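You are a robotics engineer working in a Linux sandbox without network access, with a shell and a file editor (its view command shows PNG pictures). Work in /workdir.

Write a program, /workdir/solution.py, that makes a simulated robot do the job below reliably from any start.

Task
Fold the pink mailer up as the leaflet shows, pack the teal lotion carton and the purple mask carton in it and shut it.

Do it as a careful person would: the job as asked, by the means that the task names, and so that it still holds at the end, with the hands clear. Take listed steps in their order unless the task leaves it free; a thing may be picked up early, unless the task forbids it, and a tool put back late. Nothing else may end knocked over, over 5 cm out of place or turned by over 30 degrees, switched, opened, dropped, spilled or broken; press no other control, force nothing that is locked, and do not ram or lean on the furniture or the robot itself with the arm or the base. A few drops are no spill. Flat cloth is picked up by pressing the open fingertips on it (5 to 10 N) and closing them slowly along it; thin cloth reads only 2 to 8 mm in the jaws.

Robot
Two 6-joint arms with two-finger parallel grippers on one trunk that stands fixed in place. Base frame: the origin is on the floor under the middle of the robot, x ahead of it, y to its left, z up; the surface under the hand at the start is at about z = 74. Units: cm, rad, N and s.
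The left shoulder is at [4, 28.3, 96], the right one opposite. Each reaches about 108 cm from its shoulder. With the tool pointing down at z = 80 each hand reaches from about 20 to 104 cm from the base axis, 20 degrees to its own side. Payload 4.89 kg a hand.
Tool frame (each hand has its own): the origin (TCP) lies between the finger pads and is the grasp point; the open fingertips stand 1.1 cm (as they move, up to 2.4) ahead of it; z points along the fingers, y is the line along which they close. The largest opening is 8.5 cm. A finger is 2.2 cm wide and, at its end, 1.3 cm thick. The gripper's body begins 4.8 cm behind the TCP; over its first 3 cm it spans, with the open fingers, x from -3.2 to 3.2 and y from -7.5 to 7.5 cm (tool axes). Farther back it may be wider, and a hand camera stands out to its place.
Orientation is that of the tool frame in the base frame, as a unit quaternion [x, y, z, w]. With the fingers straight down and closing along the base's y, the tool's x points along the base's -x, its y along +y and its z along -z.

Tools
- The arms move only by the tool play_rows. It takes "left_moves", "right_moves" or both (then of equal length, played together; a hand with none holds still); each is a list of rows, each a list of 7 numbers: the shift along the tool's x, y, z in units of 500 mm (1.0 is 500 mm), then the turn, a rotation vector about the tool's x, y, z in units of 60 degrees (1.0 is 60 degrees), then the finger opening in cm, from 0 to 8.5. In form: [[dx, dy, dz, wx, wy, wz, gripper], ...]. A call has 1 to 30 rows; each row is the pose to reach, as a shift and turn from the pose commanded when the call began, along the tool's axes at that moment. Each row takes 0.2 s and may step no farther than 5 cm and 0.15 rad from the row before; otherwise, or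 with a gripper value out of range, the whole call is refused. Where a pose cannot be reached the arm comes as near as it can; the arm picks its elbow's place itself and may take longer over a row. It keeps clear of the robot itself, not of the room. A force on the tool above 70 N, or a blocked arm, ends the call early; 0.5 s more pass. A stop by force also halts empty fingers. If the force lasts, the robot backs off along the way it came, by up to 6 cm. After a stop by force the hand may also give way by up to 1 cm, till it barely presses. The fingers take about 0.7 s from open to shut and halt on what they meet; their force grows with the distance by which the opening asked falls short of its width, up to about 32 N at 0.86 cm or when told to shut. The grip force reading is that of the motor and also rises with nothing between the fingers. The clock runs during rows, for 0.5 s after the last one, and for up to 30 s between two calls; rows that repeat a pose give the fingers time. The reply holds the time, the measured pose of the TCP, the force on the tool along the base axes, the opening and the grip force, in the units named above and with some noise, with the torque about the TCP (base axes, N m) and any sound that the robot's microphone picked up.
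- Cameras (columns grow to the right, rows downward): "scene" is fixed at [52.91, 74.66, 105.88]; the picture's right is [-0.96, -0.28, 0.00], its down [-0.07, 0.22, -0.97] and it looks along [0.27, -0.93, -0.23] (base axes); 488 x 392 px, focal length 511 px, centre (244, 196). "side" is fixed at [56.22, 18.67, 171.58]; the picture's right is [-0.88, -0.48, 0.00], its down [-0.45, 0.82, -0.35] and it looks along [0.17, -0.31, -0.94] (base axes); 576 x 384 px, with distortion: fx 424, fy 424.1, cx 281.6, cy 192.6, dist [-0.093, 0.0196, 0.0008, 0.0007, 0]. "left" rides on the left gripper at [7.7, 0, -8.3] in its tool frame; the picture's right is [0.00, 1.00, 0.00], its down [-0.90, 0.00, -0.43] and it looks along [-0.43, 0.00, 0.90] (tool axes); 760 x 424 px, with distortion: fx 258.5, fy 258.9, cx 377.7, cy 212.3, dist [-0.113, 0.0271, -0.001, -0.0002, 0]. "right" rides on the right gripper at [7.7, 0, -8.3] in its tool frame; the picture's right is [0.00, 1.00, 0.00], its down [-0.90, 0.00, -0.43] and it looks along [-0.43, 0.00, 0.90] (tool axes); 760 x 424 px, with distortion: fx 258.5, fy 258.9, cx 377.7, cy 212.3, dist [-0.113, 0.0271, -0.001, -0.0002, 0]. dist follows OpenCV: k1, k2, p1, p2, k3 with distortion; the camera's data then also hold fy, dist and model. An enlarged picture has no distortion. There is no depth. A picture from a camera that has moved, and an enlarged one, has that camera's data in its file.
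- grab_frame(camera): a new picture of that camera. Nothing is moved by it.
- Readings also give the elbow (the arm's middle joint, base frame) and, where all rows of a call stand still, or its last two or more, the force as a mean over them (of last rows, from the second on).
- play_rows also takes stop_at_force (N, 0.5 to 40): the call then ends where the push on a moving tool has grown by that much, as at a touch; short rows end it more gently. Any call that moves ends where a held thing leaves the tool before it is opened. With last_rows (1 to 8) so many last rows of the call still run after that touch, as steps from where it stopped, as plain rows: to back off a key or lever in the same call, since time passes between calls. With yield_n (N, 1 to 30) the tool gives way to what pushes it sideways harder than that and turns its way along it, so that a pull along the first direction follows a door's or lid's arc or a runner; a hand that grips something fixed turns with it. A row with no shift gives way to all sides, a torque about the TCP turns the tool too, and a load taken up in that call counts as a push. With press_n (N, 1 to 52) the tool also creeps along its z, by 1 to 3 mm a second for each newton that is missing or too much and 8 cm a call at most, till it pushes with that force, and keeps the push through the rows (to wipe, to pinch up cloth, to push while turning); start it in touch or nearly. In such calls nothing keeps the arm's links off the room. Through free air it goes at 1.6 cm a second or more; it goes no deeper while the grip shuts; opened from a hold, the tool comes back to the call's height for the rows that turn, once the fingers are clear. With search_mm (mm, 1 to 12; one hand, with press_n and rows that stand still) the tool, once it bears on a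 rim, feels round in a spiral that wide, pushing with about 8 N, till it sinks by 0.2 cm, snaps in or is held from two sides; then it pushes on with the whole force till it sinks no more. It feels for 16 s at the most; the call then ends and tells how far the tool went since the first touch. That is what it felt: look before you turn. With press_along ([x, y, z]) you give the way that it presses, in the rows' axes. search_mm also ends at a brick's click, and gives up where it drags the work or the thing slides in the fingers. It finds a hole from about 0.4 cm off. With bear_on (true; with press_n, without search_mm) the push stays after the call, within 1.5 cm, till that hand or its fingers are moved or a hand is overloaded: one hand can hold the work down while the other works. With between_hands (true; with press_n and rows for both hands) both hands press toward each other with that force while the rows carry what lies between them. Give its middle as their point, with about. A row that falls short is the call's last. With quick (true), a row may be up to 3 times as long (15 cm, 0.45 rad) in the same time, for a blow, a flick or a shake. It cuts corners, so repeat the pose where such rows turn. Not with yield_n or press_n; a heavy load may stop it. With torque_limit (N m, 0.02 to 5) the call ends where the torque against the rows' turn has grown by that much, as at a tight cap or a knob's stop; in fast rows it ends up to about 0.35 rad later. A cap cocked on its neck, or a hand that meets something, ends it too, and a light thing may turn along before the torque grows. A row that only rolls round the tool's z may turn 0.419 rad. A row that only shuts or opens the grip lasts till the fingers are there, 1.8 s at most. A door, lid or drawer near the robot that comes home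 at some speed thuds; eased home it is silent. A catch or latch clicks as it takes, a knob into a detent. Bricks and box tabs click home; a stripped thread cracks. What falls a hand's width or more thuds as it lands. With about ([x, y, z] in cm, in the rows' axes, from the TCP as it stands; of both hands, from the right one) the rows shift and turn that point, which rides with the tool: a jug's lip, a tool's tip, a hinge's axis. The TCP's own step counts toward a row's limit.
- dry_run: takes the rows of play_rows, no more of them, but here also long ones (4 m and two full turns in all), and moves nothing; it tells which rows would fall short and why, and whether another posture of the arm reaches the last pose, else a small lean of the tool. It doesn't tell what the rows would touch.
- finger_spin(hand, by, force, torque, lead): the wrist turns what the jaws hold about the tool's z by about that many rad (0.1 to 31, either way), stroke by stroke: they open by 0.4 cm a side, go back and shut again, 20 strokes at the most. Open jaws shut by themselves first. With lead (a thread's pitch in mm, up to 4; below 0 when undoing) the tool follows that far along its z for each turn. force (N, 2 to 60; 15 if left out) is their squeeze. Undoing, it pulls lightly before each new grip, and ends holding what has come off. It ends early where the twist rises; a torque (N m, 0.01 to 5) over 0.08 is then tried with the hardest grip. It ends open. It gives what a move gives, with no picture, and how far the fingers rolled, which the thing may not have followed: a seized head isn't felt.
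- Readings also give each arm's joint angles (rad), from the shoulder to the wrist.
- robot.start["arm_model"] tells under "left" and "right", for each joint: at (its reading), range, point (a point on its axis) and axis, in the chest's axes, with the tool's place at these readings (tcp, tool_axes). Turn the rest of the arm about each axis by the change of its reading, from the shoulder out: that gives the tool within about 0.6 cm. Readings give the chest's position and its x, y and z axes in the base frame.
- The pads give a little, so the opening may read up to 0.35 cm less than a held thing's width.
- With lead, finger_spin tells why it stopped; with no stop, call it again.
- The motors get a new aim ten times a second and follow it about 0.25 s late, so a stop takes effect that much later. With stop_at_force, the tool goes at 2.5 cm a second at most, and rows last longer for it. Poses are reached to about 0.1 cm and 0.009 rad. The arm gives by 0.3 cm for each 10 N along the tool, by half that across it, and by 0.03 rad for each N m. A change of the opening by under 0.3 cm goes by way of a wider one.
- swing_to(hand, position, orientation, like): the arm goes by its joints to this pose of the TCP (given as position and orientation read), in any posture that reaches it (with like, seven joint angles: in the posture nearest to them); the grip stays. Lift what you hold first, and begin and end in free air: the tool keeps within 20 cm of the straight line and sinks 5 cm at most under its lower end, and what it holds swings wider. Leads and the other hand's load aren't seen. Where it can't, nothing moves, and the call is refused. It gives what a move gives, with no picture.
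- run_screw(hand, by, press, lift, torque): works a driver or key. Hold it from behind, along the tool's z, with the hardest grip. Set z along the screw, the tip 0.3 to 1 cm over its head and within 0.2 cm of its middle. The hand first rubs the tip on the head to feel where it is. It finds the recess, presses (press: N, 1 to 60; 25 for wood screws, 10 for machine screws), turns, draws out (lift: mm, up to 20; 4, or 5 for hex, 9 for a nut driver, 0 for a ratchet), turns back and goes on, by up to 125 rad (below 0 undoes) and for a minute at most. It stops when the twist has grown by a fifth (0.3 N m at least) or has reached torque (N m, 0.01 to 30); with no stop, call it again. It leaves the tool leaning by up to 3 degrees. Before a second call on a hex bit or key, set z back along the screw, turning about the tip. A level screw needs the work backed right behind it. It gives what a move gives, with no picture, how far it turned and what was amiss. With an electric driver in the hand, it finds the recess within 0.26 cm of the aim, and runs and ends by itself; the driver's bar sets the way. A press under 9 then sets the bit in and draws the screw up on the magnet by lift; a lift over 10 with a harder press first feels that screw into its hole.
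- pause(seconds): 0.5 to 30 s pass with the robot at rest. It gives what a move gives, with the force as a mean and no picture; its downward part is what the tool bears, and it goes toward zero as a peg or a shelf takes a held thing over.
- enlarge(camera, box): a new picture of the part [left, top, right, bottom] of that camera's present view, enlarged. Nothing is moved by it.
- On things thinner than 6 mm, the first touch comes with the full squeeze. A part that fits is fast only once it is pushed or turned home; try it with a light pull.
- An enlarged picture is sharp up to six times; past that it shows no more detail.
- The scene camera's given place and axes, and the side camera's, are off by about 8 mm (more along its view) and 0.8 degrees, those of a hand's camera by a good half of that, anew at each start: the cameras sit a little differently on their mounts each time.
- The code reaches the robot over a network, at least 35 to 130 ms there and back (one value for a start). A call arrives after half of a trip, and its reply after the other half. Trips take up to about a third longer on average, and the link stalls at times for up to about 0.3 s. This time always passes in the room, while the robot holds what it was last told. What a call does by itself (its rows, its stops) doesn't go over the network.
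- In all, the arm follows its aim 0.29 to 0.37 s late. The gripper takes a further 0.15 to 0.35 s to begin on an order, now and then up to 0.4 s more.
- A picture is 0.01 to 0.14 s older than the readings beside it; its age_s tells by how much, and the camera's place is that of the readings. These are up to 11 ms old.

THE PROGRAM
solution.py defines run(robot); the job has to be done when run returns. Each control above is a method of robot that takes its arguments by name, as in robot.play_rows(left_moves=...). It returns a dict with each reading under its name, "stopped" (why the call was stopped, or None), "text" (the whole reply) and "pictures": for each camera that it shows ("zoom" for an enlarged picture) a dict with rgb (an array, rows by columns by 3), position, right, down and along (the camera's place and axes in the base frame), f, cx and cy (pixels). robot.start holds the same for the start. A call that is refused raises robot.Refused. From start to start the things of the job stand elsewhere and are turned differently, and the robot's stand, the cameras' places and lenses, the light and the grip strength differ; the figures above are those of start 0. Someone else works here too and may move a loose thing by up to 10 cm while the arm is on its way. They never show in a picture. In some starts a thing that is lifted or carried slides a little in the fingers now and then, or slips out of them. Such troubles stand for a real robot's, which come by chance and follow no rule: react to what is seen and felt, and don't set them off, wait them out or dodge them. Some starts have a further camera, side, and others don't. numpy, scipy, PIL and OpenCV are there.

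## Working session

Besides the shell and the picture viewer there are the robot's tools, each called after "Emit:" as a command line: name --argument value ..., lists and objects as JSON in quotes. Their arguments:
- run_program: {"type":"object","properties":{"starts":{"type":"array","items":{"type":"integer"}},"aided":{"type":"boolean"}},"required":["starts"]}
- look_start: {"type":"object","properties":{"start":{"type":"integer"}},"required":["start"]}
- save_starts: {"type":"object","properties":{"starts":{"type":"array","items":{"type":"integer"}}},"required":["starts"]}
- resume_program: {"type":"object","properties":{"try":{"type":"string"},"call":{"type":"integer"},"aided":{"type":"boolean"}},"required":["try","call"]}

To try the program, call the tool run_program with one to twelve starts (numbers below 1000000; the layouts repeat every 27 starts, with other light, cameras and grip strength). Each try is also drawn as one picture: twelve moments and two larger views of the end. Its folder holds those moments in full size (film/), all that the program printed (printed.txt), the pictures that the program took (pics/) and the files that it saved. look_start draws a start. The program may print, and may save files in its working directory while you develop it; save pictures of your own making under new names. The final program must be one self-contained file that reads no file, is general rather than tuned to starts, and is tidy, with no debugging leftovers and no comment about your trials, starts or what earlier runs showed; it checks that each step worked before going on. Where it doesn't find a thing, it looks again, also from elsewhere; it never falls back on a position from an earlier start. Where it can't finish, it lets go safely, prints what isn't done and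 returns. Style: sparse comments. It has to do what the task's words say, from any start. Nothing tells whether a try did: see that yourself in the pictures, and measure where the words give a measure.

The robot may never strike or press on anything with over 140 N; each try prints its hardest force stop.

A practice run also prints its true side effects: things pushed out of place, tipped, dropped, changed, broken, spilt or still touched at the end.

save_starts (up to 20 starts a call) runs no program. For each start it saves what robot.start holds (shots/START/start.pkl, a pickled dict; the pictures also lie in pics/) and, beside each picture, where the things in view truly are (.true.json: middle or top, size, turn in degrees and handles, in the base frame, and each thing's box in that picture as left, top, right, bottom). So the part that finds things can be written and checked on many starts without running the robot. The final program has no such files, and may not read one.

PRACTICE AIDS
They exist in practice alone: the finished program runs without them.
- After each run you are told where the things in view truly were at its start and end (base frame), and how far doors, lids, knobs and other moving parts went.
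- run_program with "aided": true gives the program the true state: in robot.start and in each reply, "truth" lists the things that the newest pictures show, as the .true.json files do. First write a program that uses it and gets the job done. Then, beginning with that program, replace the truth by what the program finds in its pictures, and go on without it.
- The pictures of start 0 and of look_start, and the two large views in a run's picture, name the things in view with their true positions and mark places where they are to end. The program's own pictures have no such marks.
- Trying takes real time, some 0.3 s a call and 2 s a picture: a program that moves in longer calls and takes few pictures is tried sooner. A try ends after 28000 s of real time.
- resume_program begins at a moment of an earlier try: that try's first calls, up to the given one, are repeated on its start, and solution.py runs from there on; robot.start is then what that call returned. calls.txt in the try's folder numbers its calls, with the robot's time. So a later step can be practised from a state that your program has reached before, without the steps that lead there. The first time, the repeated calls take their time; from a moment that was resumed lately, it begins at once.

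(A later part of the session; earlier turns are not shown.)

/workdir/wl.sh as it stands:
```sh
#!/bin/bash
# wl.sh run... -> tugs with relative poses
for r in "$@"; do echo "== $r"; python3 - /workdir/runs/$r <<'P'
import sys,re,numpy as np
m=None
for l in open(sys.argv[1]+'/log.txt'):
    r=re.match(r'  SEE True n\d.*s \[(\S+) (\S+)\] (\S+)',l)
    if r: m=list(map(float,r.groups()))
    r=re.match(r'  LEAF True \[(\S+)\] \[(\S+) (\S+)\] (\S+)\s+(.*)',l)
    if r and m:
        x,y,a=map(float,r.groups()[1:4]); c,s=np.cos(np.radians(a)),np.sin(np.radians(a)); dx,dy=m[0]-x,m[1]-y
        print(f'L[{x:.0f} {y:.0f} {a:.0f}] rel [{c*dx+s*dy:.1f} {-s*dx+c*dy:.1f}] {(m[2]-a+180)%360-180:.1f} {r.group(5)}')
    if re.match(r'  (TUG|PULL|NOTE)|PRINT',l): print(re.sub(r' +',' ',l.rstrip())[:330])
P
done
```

Emit:
run_program --starts '[0,22,14,17]' --aided true

```text
start 0: the program crashed; ended at 114 s after 53 calls; force stops 0; side effects: none; picture: runs/049_start0/film.png
truly, at the start (base frame, cm): pink mailer middle [77.7, -6.1, 74.3], turned -59.0 degrees; teal lotion carton middle [76.9, 20.4, 74.9], turned -165.0 degrees; pink mailer inside top [78.0, -5.9, 74.4], turned -59.0 degrees; purple mask carton middle [69.4, -35.1, 74.9], turned -21.0 degrees; pink mailer left inner wall middle [68.1, 9.8, 74.1], turned to 0.0 degrees (shut 90.0, open 0.0); pink mailer left wall top middle [69.8, 6.9, 74.1], turned to 0.1 degrees (shut 90.0, open 0.0); pink mailer right front ear middle [76.4, -19.5, 74.4], turned to -0.0 degrees (shut 90.0, open 0.0); pink mailer left outer wall middle [71.5, 4.0, 74.1], turned to 0.7 degrees (shut 90.0, open 0.0); pink mailer front wall middle [70.7, -10.4, 74.3], turned to 0.0 degrees (shut 90.0, open 0.0);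 pink mailer left front ear middle [65.2, -1.1, 74.2], turned to 0.9 degrees (shut 90.0, open 0.0); pink mailer left back ear middle [79.0, 7.2, 74.2], turned to 0.9 degrees (shut 90.0, open 0.0); teal colour bowl middle [70.3, -53.0, 76.6], turned 20.0 degrees; pink mailer right outer wall middle [83.9, -16.3, 74.4], turned to -0.6 degrees (shut 90.0, open 0.0); pink mailer right wall top middle [85.6, -19.2, 74.4], turned to -0.2 degrees (shut 90.0, open 0.0); pink mailer right inner wall middle [87.3, -22.0, 74.4], turned to -0.1 degrees (shut 90.0, open 0.0); clamp bar middle [78.0, 44.8, 75.4], turned 0.0 degrees
truly, at the end (base frame, cm): pink mailer middle [71.9, -4.5, 74.3], turned -65.0 degrees; teal lotion carton middle [76.9, 20.4, 74.9], turned -165.0 degrees; pink mailer inside top [72.3, -4.3, 74.4], turned -65.0 degrees; purple mask carton middle [69.4, -35.1, 74.9], turned -21.0 degrees; pink mailer right front ear middle [69.2, -17.7, 74.4], turned to -0.2 degrees (shut 90.0, open 0.0); pink mailer left inner wall middle [64.0, 12.3, 74.2], turned to 0.1 degrees (shut 90.0, open 0.0); pink mailer front wall middle [64.5, -8.0, 74.3], turned to 0.0 degrees (shut 90.0, open 0.0); pink mailer left wall top middle [65.4, 9.3, 74.2], turned to 0.2 degrees (shut 90.0, open 0.0); pink mailer right outer wall middle [76.9, -15.3, 74.4], turned to -0.6 degrees (shut 90.0, open 0.0); pink mailer right wall top middle [78.4, -18.4, 74.4], turned to -0.2 degrees (shut 90.0, open 0.0); pink mailer right inner wall middle [79.8, -21.3, 74.4], turned to -0.2 degrees (shut 90.0, open 0.0); pink mailer left outer wall middle [66.9, 6.3, 74.1], turned to 0.9 degrees (shut 90.0, open 0.0); pink mailer left front ear middle [60.1, 1.8, 74.2], turned to 1.0 degrees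 (shut 90.0, open 0.0); pink mailer left back ear middle [74.7, 8.6, 74.2], turned to 1.1 degrees (shut 90.0, open 0.0); clamp bar middle [78.0, 44.8, 75.4], turned 0.0 degrees; teal colour bowl middle [70.3, -53.0, 76.6], turned 20.0 degrees
truly, parts that move: pink mailer left inner wall turns from 90 (shut) to 0 (open) degrees: 0 at the start, 0 to 1.3 on the way, 0.1 at the end; pink mailer left wall top turns from 90 (shut) to 0 (open) degrees: 0.1 at the start, -1.2 to 1.4 on the way, 0.2 at the end; pink mailer right front ear turns from 90 (shut) to 0 (open) degrees: -0 at the start, -0.2 to -0 on the way, -0.2 at the end; pink mailer left outer wall turns from 90 (shut) to 0 (open) degrees: 0.7 at the start, 0.4 to 1 on the way, 0.9 at the end; pink mailer front wall turns from 90 (shut) to 0 (open) degrees: 0 at the start, 0 to 0.1 on the way, 0 at the end; pink mailer left front ear turns from 90 (shut) to 0 (open) degrees: 0.9 at the start, 0.8 to 1 on the way, 1 at the end; pink mailer left back ear turns from 90 (shut) to 0 (open) degrees: 0.9 at the start, 0.9 to 1.3 on the way, 1.1 at the end; pink mailer right outer wall turns from 90 (shut) to 0 (open) degrees: -0.6 at the start, -0.8 to -0.6 on the way, -0.6 at the end
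caught

start 22: the program crashed; ended at 124 s after 62 calls; force stops 1, the hardest at 70 N; side effects: none; picture: runs/049_start22/film.png
truly, at the start (base frame, cm): pink mailer middle [75.5, 1.2, 74.2], turned -69.0 degrees; teal lotion carton middle [72.1, 31.4, 74.9], turned 124.0 degrees; pink mailer inside top [75.9, 1.3, 74.4], turned -69.0 degrees; purple mask carton middle [84.4, -27.0, 74.9], turned 89.0 degrees; pink mailer left inner wall middle [69.0, 18.6, 74.1], turned to -0.0 degrees (shut 90.0, open 0.0); pink mailer right front ear middle [71.7, -11.7, 74.4], turned to -0.0 degrees (shut 90.0, open 0.0); pink mailer left wall top middle [70.1, 15.5, 74.1], turned to 0.0 degrees (shut 90.0, open 0.0); clamp bar middle [73.0, 44.8, 75.4], turned 0.0 degrees; pink mailer left front ear middle [64.2, 8.4, 74.2], turned to 0.7 degrees (shut 90.0, open 0.0); pink mailer left outer wall middle [71.3, 12.3, 74.1], turned to 0.7 degrees (shut 90.0, open 0.0); clamp bar middle [73.0, 49.0, 75.4], turned 0.0 degrees; pink mailer front wall middle [67.9, -1.7, 74.2], turned to -0.0 degrees (shut 90.0, open 0.0); bar rest middle [73.0, 49.0, 74.5], turned 0.0 degrees; pink mailer right wall top middle [80.9, -13.2, 74.3], turned to -0.0 degrees (shut 90.0, open 0.0); pink mailer right inner wall middle [82.0, -16.2, 74.2], turned to -0.0 degrees (shut 90.0, open 0.0); pink mailer right outer wall middle [79.7, -10.0, 74.3], turned to -1.3 degrees (shut 90.0, open 0.0)
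truly, at the end (base frame, cm): pink mailer middle [86.0, -9.0, 74.3], turned -60.0 degrees; teal lotion carton middle [72.1, 31.4, 74.9], turned 124.0 degrees; pink mailer inside top [86.3, -8.8, 74.4], turned -60.0 degrees; purple mask carton middle [84.5, -30.7, 74.9], turned 89.0 degrees; clamp bar middle [73.0, 44.8, 75.4], turned 0.0 degrees; teal colour bowl middle [65.3, -53.0, 76.6], turned 20.0 degrees; pink mailer front wall middle [78.9, -13.1, 74.3], turned to 0.1 degrees (shut 90.0, open 0.0); pink mailer left front ear middle [73.6, -3.7, 74.2], turned to 0.7 degrees (shut 90.0, open 0.0); clamp bar middle [73.0, 49.0, 75.4], turned 0.0 degrees; bar rest middle [73.0, 49.0, 74.5], turned 0.0 degrees; pink mailer right front ear middle [84.3, -22.4, 74.4], turned to 0.2 degrees (shut 90.0, open 0.0); pink mailer left inner wall middle [76.7, 7.1, 74.2], turned to 0.8 degrees (shut 90.0, open 0.0); clamp bar middle [73.0, 53.2, 75.4], turned 0.0 degrees; pink mailer left wall top middle [78.4, 4.2, 74.2], turned to -0.3 degrees (shut 90.0, open 0.0); pink mailer left outer wall middle [80.1, 1.3, 74.2], turned to 0.7 degrees (shut 90.0, open 0.0)
truly, parts that move: pink mailer left inner wall turns from 90 (shut) to 0 (open) degrees: -0 at the start, -0 to 0.9 on the way, 0.8 at the end; pink mailer right front ear turns from 90 (shut) to 0 (open) degrees: -0 at the start, -0.4 to 0.2 on the way, 0.2 at the end; pink mailer left wall top turns from 90 (shut) to 0 (open) degrees: 0 at the start, -0.5 to 0.7 on the way, -0.3 at the end; pink mailer left front ear turns from 90 (shut) to 0 (open) degrees: 0.7 at the start, 0.7 to 0.7 on the way, 0.7 at the end; pink mailer left outer wall turns from 90 (shut) to 0 (open) degrees: 0.7 at the start, 0.6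 to 0.8 on the way, 0.7 at the end; pink mailer front wall turns from 90 (shut) to 0 (open) degrees: -0 at the start, -0 to 0.1 on the way, 0.1 at the end; pink mailer right wall top turns from 90 (shut) to 0 (open) degrees: -0 at the start, -0 to -0 on the way, -0 at the end; pink mailer right inner wall turns from 90 (shut) to 0 (open) degrees: -0 at the start, -0 to -0 on the way, -0 at the end
caught

start 14: the program crashed; ended at 188 s after 92 calls; force stops 0; side effects: none; picture: runs/049_start14/film.png
truly, at the start (base frame, cm): pink mailer middle [81.1, 16.7, 74.2], turned 160.0 degrees; teal lotion carton middle [88.4, 36.0, 74.9], turned -43.0 degrees; pink mailer inside top [80.9, 16.3, 74.3], turned 160.0 degrees; purple mask carton middle [98.8, -16.2, 74.9], turned -4.0 degrees; pink mailer right inner wall middle [63.6, 23.1, 74.2], turned to -0.0 degrees (shut 90.0, open 0.0); pink mailer right wall top middle [66.7, 22.0, 74.2], turned to -0.0 degrees (shut 90.0, open 0.0); pink mailer right front ear middle [73.8, 27.9, 74.2], turned to -0.0 degrees (shut 90.0, open 0.0); pink mailer right outer wall middle [69.9, 20.8, 74.2], turned to -0.0 degrees (shut 90.0, open 0.0); pink mailer right back ear middle [68.2, 12.8, 74.2], turned to 0.1 degrees (shut 90.0, open 0.0); pink mailer front wall middle [83.9, 24.3, 74.2], turned to -0.2 degrees (shut 90.0, open 0.0); clamp bar middle [83.0, 59.8, 75.4], turned 0.0 degrees; pink mailer right lid wing middle [66.1, 4.9, 74.2], turned to 0.1 degrees (shut 90.0, open 0.0)
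truly, at the end (base frame, cm): pink mailer middle [84.1, 5.7, 74.2], turned 165.0 degrees; teal lotion carton middle [88.4, 36.0, 74.9], turned -43.0 degrees; pink mailer inside top [84.0, 5.3, 74.3], turned 165.0 degrees; purple mask carton middle [98.8, -17.2, 74.9], turned -8.0 degrees; pink mailer right lid wing middle [70.2, -7.4, 74.2], turned to 0.4 degrees (shut 90.0, open 0.0); pink mailer tuck flap middle [77.8, -17.4, 74.2], turned to 0.2 degrees (shut 90.0, open 0.0); pink mailer lid middle [79.8, -10.0, 74.2], turned to 0.1 degrees (shut 90.0, open 0.0); teal colour bowl middle [75.3, -38.0, 76.6], turned 20.0 degrees; pink mailer right front ear middle [75.8, 16.3, 74.2], turned to -0.2 degrees (shut 90.0, open 0.0); pink mailer right back ear middle [71.6, 0.7, 74.2], turned to 0.4 degrees (shut 90.0, open 0.0); pink mailer right inner wall middle [66.1, 10.5, 74.2], turned to 0.1 degrees (shut 90.0, open 0.0); pink mailer right wall top middle [69.3, 9.7, 74.2], turned to 0.0 degrees (shut 90.0, open 0.0); pink mailer back wall middle [81.9, -2.3, 74.2], turned to 0.3 degrees (shut 90.0, open 0.0); pink mailer right outer wall middle [72.6, 8.8, 74.2], turned to -0.0 degrees (shut 90.0, open 0.0); pink mailer left lid wing middle [89.4, -12.6, 74.2], turned to 0.5 degrees (shut 90.0, open 0.0); pink mailer front wall middle [86.2, 13.6, 74.2], turned to -0.3 degrees (shut 90.0, open 0.0)
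truly, parts that move: pink mailer right inner wall turns from 90 (shut) to 0 (open) degrees: -0 at the start, -0 to 0.1 on the way, 0.1 at the end; pink mailer right wall top turns from 90 (shut) to 0 (open) degrees: -0 at the start, -0 to -0 on the way, 0 at the end; pink mailer right front ear turns from 90 (shut) to 0 (open) degrees: -0 at the start, -0.2 to -0 on the way, -0.2 at the end; pink mailer right outer wall turns from 90 (shut) to 0 (open) degrees: -0 at the start, -0.1 to 0.1 on the way, -0 at the end; pink mailer right back ear turns from 90 (shut) to 0 (open) degrees: 0.1 at the start, 0.1 to 0.5 on the way, 0.4 at the end; pink mailer front wall turns from 90 (shut) to 0 (open) degrees: -0.2 at the start, -0.8 to 0.1 on the way, -0.3 at the end; pink mailer right lid wing turns from 90 (shut) to 0 (open) degrees: 0.1 at the start, 0.1 to 0.4 on the way, 0.4 at the end; pink mailer tuck flap turns from 90 (shut) to 0 (open) degrees: 0 at the start, 0 to 0.2 on the way, 0.2 at the end
slide the blank to the edge: a move was stopped: out of reach
slide the blank to the edge: a move was stopped: out of reach
slide the blank to the edge: a move was stopped: out of reach
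slide the blank to the edge: a move was stopped: out of reach
slide the blank to the edge: a move was stopped: out of reach
slide the blank to the edge: a move was stopped: out of reach
no option

start 17: the program crashed; ended at 38 s after 12 calls; force stops 0; side effects: none; picture: runs/049_start17/film.png
truly, at the start (base frame, cm): pink mailer middle [79.0, 14.4, 74.3], turned -81.0 degrees; teal lotion carton middle [70.0, 39.8, 74.9], turned -93.0 degrees; pink mailer inside top [79.4, 14.5, 74.4], turned -81.0 degrees; purple mask carton middle [67.3, -12.7, 74.9], turned -46.0 degrees; pink mailer left inner wall middle [76.1, 32.8, 74.3], turned to -0.0 degrees (shut 90.0, open 0.0); pink mailer left front ear middle [69.4, 23.8, 74.2], turned to -0.0 degrees (shut 90.0, open 0.0); pink mailer left wall top middle [76.6, 29.5, 74.3], turned to -0.1 degrees (shut 90.0, open 0.0); clamp bar middle [78.0, 59.8, 75.4], turned 0.0 degrees; pink mailer right front ear middle [72.6, 2.5, 74.2], turned to 0.1 degrees (shut 90.0, open 0.0); pink mailer left outer wall middle [77.1, 26.2, 74.3], turned to -0.4 degrees (shut 90.0, open 0.0); clamp bar middle [78.0, 64.0, 75.4], turned 0.0 degrees; bar rest middle [78.0, 64.0, 74.5], turned 0.0 degrees; clamp bar middle [78.0, 68.2, 75.4], turned 0.0 degrees; pink mailer front wall middle [70.9, 13.1, 74.2], turned to 0.0 degrees (shut 90.0, open 0.0); pink mailer right inner wall middle [81.8, -4.0, 74.2], turned to -0.0 degrees (shut 90.0, open 0.0); pink mailer right wall top middle [81.3, -0.7, 74.2], turned to -0.0 degrees (shut 90.0, open 0.0)
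truly, at the end (base frame, cm): pink mailer middle [79.0, 14.4, 74.3], turned -81.0 degrees; teal lotion carton middle [70.0, 39.8, 74.9], turned -93.0 degrees; pink mailer inside top [79.4, 14.5, 74.4], turned -81.0 degrees; purple mask carton middle [67.3, -12.7, 74.9], turned -46.0 degrees; pink mailer left front ear middle [69.4, 23.8, 74.2], turned to -0.0 degrees (shut 90.0, open 0.0); pink mailer left inner wall middle [76.1, 32.8, 74.3], turned to -0.0 degrees (shut 90.0, open 0.0); pink mailer left wall top middle [76.6, 29.5, 74.3], turned to -0.1 degrees (shut 90.0, open 0.0); teal colour bowl middle [70.3, -38.0, 76.6], turned 20.0 degrees; pink mailer left outer wall middle [77.2, 26.2, 74.3], turned to -0.4 degrees (shut 90.0, open 0.0); pink mailer front wall middle [70.9, 13.2, 74.2], turned to 0.0 degrees (shut 90.0, open 0.0); pink mailer right front ear middle [72.6, 2.6, 74.2], turned to 0.2 degrees (shut 90.0, open 0.0); pink mailer left back ear middle [85.3, 26.3, 74.4], turned to -0.0 degrees (shut 90.0, open 0.0); pink mailer right inner wall middle [81.8, -3.9, 74.2], turned to -0.0 degrees (shut 90.0, open 0.0); pink mailer right wall top middle [81.3, -0.7, 74.2], turned to -0.0 degrees (shut 90.0, open 0.0); pink mailer right outer wall middle [80.8, 2.7, 74.2], turned to -0.0 degrees (shut 90.0, open 0.0); clamp bar middle [78.0, 59.8, 75.4], turned 0.0 degrees
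truly, parts that move: pink mailer left inner wall turns from 90 (shut) to 0 (open) degrees: -0 at the start, -0 to -0 on the way, -0 at the end; pink mailer left front ear turns from 90 (shut) to 0 (open) degrees: -0 at the start, -0 to -0 on the way, -0 at the end; pink mailer left wall top turns from 90 (shut) to 0 (open) degrees: -0.1 at the start, -0.1 to -0.1 on the way, -0.1 at the end; pink mailer right front ear turns from 90 (shut) to 0 (open) degrees: 0.1 at the start, 0.1 to 0.2 on the way, 0.2 at the end; pink mailer left outer wall turns from 90 (shut) to 0 (open) degrees: -0.4 at the start, -0.4 to -0.4 on the way, -0.4 at the end; pink mailer front wall turns from 90 (shut) to 0 (open) degrees: 0 at the start, 0 to 0 on the way, 0 at the end; pink mailer right inner wall turns from 90 (shut) to 0 (open) degrees: -0 at the start, -0 to -0 on the way, -0 at the end; pink mailer right wall top turns from 90 (shut) to 0 (open) degrees: -0 at the start, -0 to -0 on the way, -0 at the end
no option
```

```bash
cd /workdir && ./wl.sh 049_start0 049_start22 049_start14 049_start17
```

```text
== 049_start0
L[100 -1 -89] rel [4.0 -22.5] 27.2 [-3.3  3.8]
 TUG d=-12.5 B=[76.56 11.05 74. ] n=[0.29 0.96 0. ] s=-16.0 u=[0.98 0.18 0. ] pusher=left
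 PULL 0.8z-0.0/14,23/-0 2.1z0.0/19,23/6 3.6z0.0/23,23/13 4.3z0.1/26,23/16 5.1z0.1/28,23/19 5.9z0.1/29,22/19 6.6z0.1/29,24/20 7.9z0.2/12,24/13 8.7z0.2/12,24/7 9.5z0.1/12,24/5
L[98 -0 -98] rel [8.8 -22.5] 37.1 [-1.8  2.3]
 TUG d=-13.4 B=[72.56 10.21 74. ] n=[0.27 0.96 0. ] s=-16.0 u=[0.98 0.2 0. ] pusher=left
 PULL 0.9z0.0/15,24/-0 2.4z0.0/17,24/8 3.0z0.1/23,23/12 3.7z0.1/26,23/16 4.4z0.1/30,23/20 5.7z0.2/13,25/13 6.4z0.2/13,24/5
L[96 0 -104] rel [10.9 -22.5] 39.7 [-0.7  1.8]
== 049_start22
L[103 -3 -97] rel [0.1 -19.1] 27.0 [-6.   7.2]
 TUG d=-13.7 B=[85.01 15.49 74. ] n=[0.42 0.91 0. ] s=-20.0 u=[1. 0.08 0. ] pusher=left
 PULL 0.8z0.0/14,24/-0 2.3z-0.0/13,23/0 3.8z0.0/14,23/-0 5.3z0.0/13,23/0 6.8z0.0/13,23/-0 8.4z-0.0/12,23/0 9.9z0.0/13,23/-0 11.3z0.0/14,24/0 12.8z-0.0/14,24/0 14.4z0.0/13,23/-0
L[106 -6 -87] rel [0.5 -19.6] 27.1 [-5.6  6.7]
 TUG d=-14.0 B=[85.16 9.03 74. ] n=[0.26 0.96 0. ] s=-20.0 u=[0.97 0.26 0. ] pusher=left
 PULL 0.9z0.0/14,24/-0 2.4z0.0/13,23/0 3.7z0.0/20,23/6 4.3z0.0/28,23/14 4.8z0.0/37,21/25 5.3z0.0/48,21/36 5.9z0.2/57,19/47!
L[106 -7 -86] rel [0.5 -19.7] 26.2 [-5.4  6.7]
== 049_start14
L[100 12 -99] rel [-3.4 -17.3] -106.9 [1.3 4.6]
 TUG d=4.0 B=[88.75 2.25 74. ] n=[ 0.86 -0.51 0. ] s=6.0 u=[0.92 0.4 0. ] pusher=left
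 PULL 0.9z0.0/13,23/0 2.3z0.0/20,24/7 2.9z0.0/26,23/12 3.8z0.0/25,23/14 4.6z0.0/25,23/13 5.4z0.0/27,24/14 6.1z0.0/26,23/17 6.9z0.0/27,23/16 7.6z0.0/31,22/20 8.4z0.0/33,22/23 8.9z0.0/41,21/29 9.5z0.0/50,20/39 10.0z0.0/58,20/48 10.7z0.0/64,19/56
L[99 7 -100] rel [-5.1 -17.8] -120.2 [2.6 3.1]
 TUG d=5.2 B=[83.89 -1.97 74. ] n=[ 0.7 -0.72 0. ] s=8.0 u=[1. 0.08 0. ] pusher=right
PRINT slide the blank to the edge: a move was stopped: out of reach
L[99 7 -101] rel [-4.8 -17.1] -120.2 [3.  3.8]
 TUG d=4.8 B=[84.64 -2.29 74. ] n=[ 0.7 -0.72 0. ] s=8.0 u=[0.99 0.11 0. ] pusher=right
PRINT slide the blank to the edge: a move was stopped: out of reach
L[99 7 -101] rel [-4.8 -16.6] -120.2 [3.1 4.2]
 TUG d=4.7 B=[85.11 -2.37 74. ] n=[ 0.7 -0.72 0. ] s=8.0 u=[0.99 0.11 0. ] pusher=right
PRINT slide the blank to the edge: a move was stopped: out of reach
L[100 7 -101] rel [-3.4 -16.7] -115.9 [3.6 4.6]
 TUG d=4.0 B=[86.43 -3.62 74. ] n=[ 0.74 -0.67 0. ] s=8.0 u=[0.98 0.22 0. ] pusher=right
PRINT slide the blank to the edge: a move was stopped: out of reach
L[100 7 -101] rel [-2.2 -16.7] -112.1 [3.9 4.9]
 TUG d=5.8 B=[87.66 -5. 74. ] n=[ 0.79 -0.61 0. ] s=10.0 u=[0.99 0.16 0. ] pusher=right
PRINT slide the blank to the edge: a move was stopped: out of reach
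L[100 6 -99] rel [-1.0 -16.8] -108.0 [4.  5.1]
 TUG d=5.4 B=[89.35 -6.89 74. ] n=[ 0.85 -0.53 0. ] s=10.0 u=[0.96 0.28 0. ] pusher=right
PRINT slide the blank to the edge: a move was stopped: out of reach
L[101 6 -100] rel [2.7 -16.5] -95.8 [4.4 5.4]
== 049_start17
L[95 -0 -102] rel [-11.0 -19.1] 21.2 [-13.9   7.7]
```

```bash
cd /workdir; ls; cat mk.sh; wc -l dev/*.py; ls runs | tail -20
```

```text
__pycache__
c1.py
c2.py
chk.py
ck2.py
clr.py
dev
geo.py
last.sh
lay.py
leaflets.pkl
lg.sh
m.png
m1.png
m1_1.png
m1_2.png
m2.png
mk.sh
mock.py
mont.py
o27.py
ortho.py
pics
reach.py
rel.py
runs
shots
solution.py
st.sh
start0
summ.py
t1.py
t10.py
t2.py
t3.py
t4.py
t5.py
t6.py
t7.py
t8.py
t9.py
tb.py
v1.py
vt.py
wl.sh
#!/bin/bash
# mk.sh FIRST LAST [job.pkl] -> debug build ; mk.sh final
cd /workdir
if [ "$1" = final ]; then cat dev/core.py dev/see.py dev/job.py > solution.py; else
cat dev/core.py dev/see.py dev/job.py dev/dbg.py > solution.py
python3 - "$@" >> solution.py <<'P'
import sys,zlib
import os; a=sys.argv; print(f'FIRST,LAST,MAXCALLS={a[1]},{a[2]},{os.environ.get("N",900)}')
print('import zlib; RESUME=zlib.decompress(%r)'%zlib.compress(open(a[3],'rb').read()) if len(a)>3 else 'RESUME=None')
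P
fi
python3 -m py_compile solution.py
     6 dev/aid.py
   221 dev/core.py
    74 dev/dbg.py
    27 dev/e1.py
    14 dev/e2.py
    39 dev/e3.py
    17 dev/e4.py
    37 dev/e5.py
    28 dev/e6.py
    41 dev/e7.py
    33 dev/e8.py
    26 dev/e9.py
   818 dev/job.py
   755 dev/job_v44.py
   812 dev/job_v47.py
    23 dev/kin.py
    76 dev/lib0.py
    12 dev/main.py
    18 dev/p1.py
    14 dev/s1.py
    10 dev/s2.py
   320 dev/see.py
   311 dev/steps.py
   311 dev/steps_old.py
     6 dev/x1.py
    14 dev/x2.py
    59 dev/x3.py
  4122 total
046_start7
046_start8
047_start1
047_start11
047_start12
047_start15
047_start16
047_start2
047_start3
047_start8
048_start0
048_start14
048_start17
048_start22
048_start23
048_start4
049_start0
049_start14
049_start17
049_start22
```

```bash
cd /workdir; cat dev/core.py
```

```text
import re

import cv2
import numpy as np
from scipy.spatial.transform import Rotation as Rot

HANDS = ('left', 'right')
HAND = {-1: 'left', 1: 'right'}
UP = np.array([0., 0., 1.])
DOWN = np.diag([-1., 1., -1.])
SHUT, OPEN = 0., 8.5
CARD = .24


class Trouble(Exception):
    pass


def vec(*v):
    return np.array(v, float)


def unit(v):
    return np.asarray(v, float) / np.linalg.norm(v)


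def sin(deg):
    return np.sin(np.radians(deg))


def cos(deg):
    return np.cos(np.radians(deg))


def wrap(deg):
    return (deg + 180) % 360 - 180


def rotv(v):
    return cv2.Rodrigues(np.asarray(v, float))[0]


def rz(deg):
    return rotv([0, 0, np.radians(deg)])


def turn_between(a, b):
    return Rot.from_matrix(a.T @ b).as_rotvec()


def split(R):
    """Tool orientation as a lean vector and a roll from straight down."""
    axis = np.cross(UP, -R[:, 2])
    size = np.linalg.norm(axis)
    lean = axis / size * np.arctan2(size, -R[2, 2]) if size > 1e-9 else np.zeros(3)
    Z = rotv(-lean) @ R @ DOWN
    return np.r_[lean[:2], np.arctan2(Z[1, 0], Z[0, 0])]


def join(a):
    return rotv([a[0], a[1], 0]) @ rotv([0, 0, a[2]]) @ DOWN


def tip_length(grip):
    return np.sqrt(5.7 ** 2 - max(grip / 2 - .68, 0) ** 2) - 3.31


def tip(point, R, grip=SHUT):
    """Pose that puts the middle of the fingertips at the point."""
    return point - R[:, 2] * tip_length(grip), R, grip


def against(point, normal, R, grip=SHUT):
    """Pose in which the fingertips just touch the face with this outward normal."""
    x, y, z = np.abs(normal @ R)
    return tip(point + normal * (1.1 * x + grip / 2 * y + max(.75 * y, 1.3 * y - .6 * z)), R, grip)


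def shifted(pose, by):
    return pose[0] + by, pose[1], pose[2]


def backed(pose, by):
    return shifted(pose, -by * pose[1][:, 2])


def swung(pose, pivot, axis, deg):
    R = rotv(axis * np.radians(deg))
    return pivot + R @ (pose[0] - pivot), R @ pose[1], pose[2]


def as_row(start, pose):
    shift, turn = (pose[0] - start[0]) @ start[1] / 50, turn_between(start[1], pose[1]) / np.radians(60)
    return [float(v) for v in (*shift, *turn, np.clip(pose[2], SHUT, OPEN))]


class Place:
    """Frame on the table: x to the right (mirrored for side -1), y ahead, z up."""

    def __init__(self, origin, yaw=-90., side=1):
        self.origin, self.yaw, self.side = np.asarray(origin, float), yaw, side
        self.axes = rz(yaw) @ np.diag([side, 1., 1.])

    def on(self, side):
        return Place(self.origin, self.yaw, side)

    def at(self, *p):
        return self.origin + self.axes @ vec(*p)

    def dir(self, *v):
        return self.axes @ vec(*v)

    def local(self, p):
        return (np.asarray(p) - self.origin) @ self.axes

    def tool(self, toward=0., lean=0., roll=0.):
        """Tool leaning toward an azimuth; at roll 0 its camera is on the near side, at 90 toward +x."""
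        axis = np.cross(UP, self.dir(cos(toward), sin(toward), 0))
        return rotv(axis * np.radians(lean)) @ rz(self.yaw + 90 + self.side * roll) @ DOWN


class Arms:
    def __init__(self, robot):
        self.robot, self.last = robot, robot.start
        self.aim = {}
        for h in HANDS:
            grip = self.opening(h)
            self.aim[h] = (*self.pose(h), min(grip, OPEN) if grip > .45 else SHUT)

    def pose(self, h):
        return vec(*self.last[h + '_position']), Rot.from_quat(self.last[h + '_orientation']).as_matrix()

    def opening(self, h):
        return self.last[h + '_opening']

    def force(self, h):
        return vec(*self.last.get(h + '_mean force', self.last[h + '_ft_force']))

    def rows(self, ways, step, turn):
        now = {h: self.aim[h] for h in ways}
        rows = {h: [] for h in ways}
        for k in range(max(map(len, ways.values()))):
            goal = {h: w[min(k, len(w) - 1)] for h, w in ways.items()}
            ends = {h: (split(now[h][1]), split(goal[h][1])) for h in ways}
            n = max(max(np.linalg.norm(goal[h][0] - now[h][0]) / step, np.linalg.norm(b - a) * 1.15 / turn)
                    for h, (a, b) in ends.items())
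            n = max(1, int(np.ceil(n - 1e-6)))
            for h, (a, b) in ends.items():
                (p, _, g), (q, _, e) = now[h], goal[h]
                rows[h] += [(p + (q - p) * t, join(a + (b - a) * t), g + (e - g) * t) for t in np.arange(1, n + 1) / n]
            now = goal
        return rows

    def move(self, ways, step=3.5, turn=.14, settle=0, carrying=False, **options):
        """Play waypoints (position, orientation, opening) per hand; returns why it stopped, if it did."""
        rows = {h: r + r[-1:] * settle for h, r in self.rows(ways, step, turn).items()}
        while any(rows.values()):
            moves = {h + '_moves': [as_row(self.aim[h], pose) for pose in r[:30]] for h, r in rows.items()}
            self.last = reply = self.robot.play_rows(**moves, **options)
            stopped, played = reply['stopped'], max(map(len, moves.values()))
            if stopped:
                row = re.search(r'row (\d+)', stopped)
                played = min(played, int(row.group(1))) if row else played
            elif any('out of reach' in key for key in reply):
                stopped = 'out of reach'
            for h, r in rows.items():
                goal = r[played - 1]
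                self.aim[h] = (*self.pose(h), goal[2]) if stopped or 'press_n' in options else goal
            if stopped and (carrying or 'left the tool' not in stopped):
                return stopped
            if stopped:
                rows = self.rows({h: r[played - 1:] for h, r in rows.items()}, step * 1.01, turn * 1.01)
            else:
                rows = {h: r[played:] for h, r in rows.items()}

    def rest(self, ways, **options):
        """End in free air, where the measured pose is the commanded one; a press leaves the two apart."""
        self.run(ways, settle=2, **options)
        for h in ways:
            self.aim[h] = (*self.pose(h), self.aim[h][2])

    def run(self, ways, **options):
        stopped = self.move(ways, **options)
        if stopped:
            raise Trouble(f'a move was stopped: {stopped}')

    def go(self, h, *way, **options):
        self.run({h: way}, **options)

    def both(self, left, right, **options):
        self.run({'left': left, 'right': right}, **options)

    def touch(self, h, *way, newtons=3, step=.35):
        return bool(self.move({h: way}, step=step, stop_at_force=newtons))

    def ease(self, h, *way, short=0.):
        """Move slowly through what should be free air, up to this distance from the end."""
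        if self.touch(h, *way, newtons=5, step=1) and np.linalg.norm(self.aim[h][0] - way[-1][0]) > short:
            raise Trouble(f'the {h} hand met something unexpected')

    def reaches(self, h, *way):
        rows = self.rows({h: way}, 60, .8)[h]
        try:
            return 'every row is in reach' in self.robot.dry_run(**{h + '_moves': [as_row(self.aim[h], r) for r in rows]})['text']
        except self.robot.Refused:
            return False

    def grip(self, h, opening):
        self.go(h, (*self.aim[h][:2], opening), settle=1)
        return self.opening(h)

    def shift(self, h, by, **options):
        return self.go(h, shifted(self.aim[h], by), **options)

    def wait(self, seconds):
        self.last = self.robot.pause(seconds=seconds)

    def bear(self, h, newtons):
        """Press straight down and keep pressing."""
        along = [float(v) for v in -UP @ self.aim[h][1]]
        self.go(h, self.aim[h], settle=6, press_n=newtons, press_along=along, bear_on=True)
```

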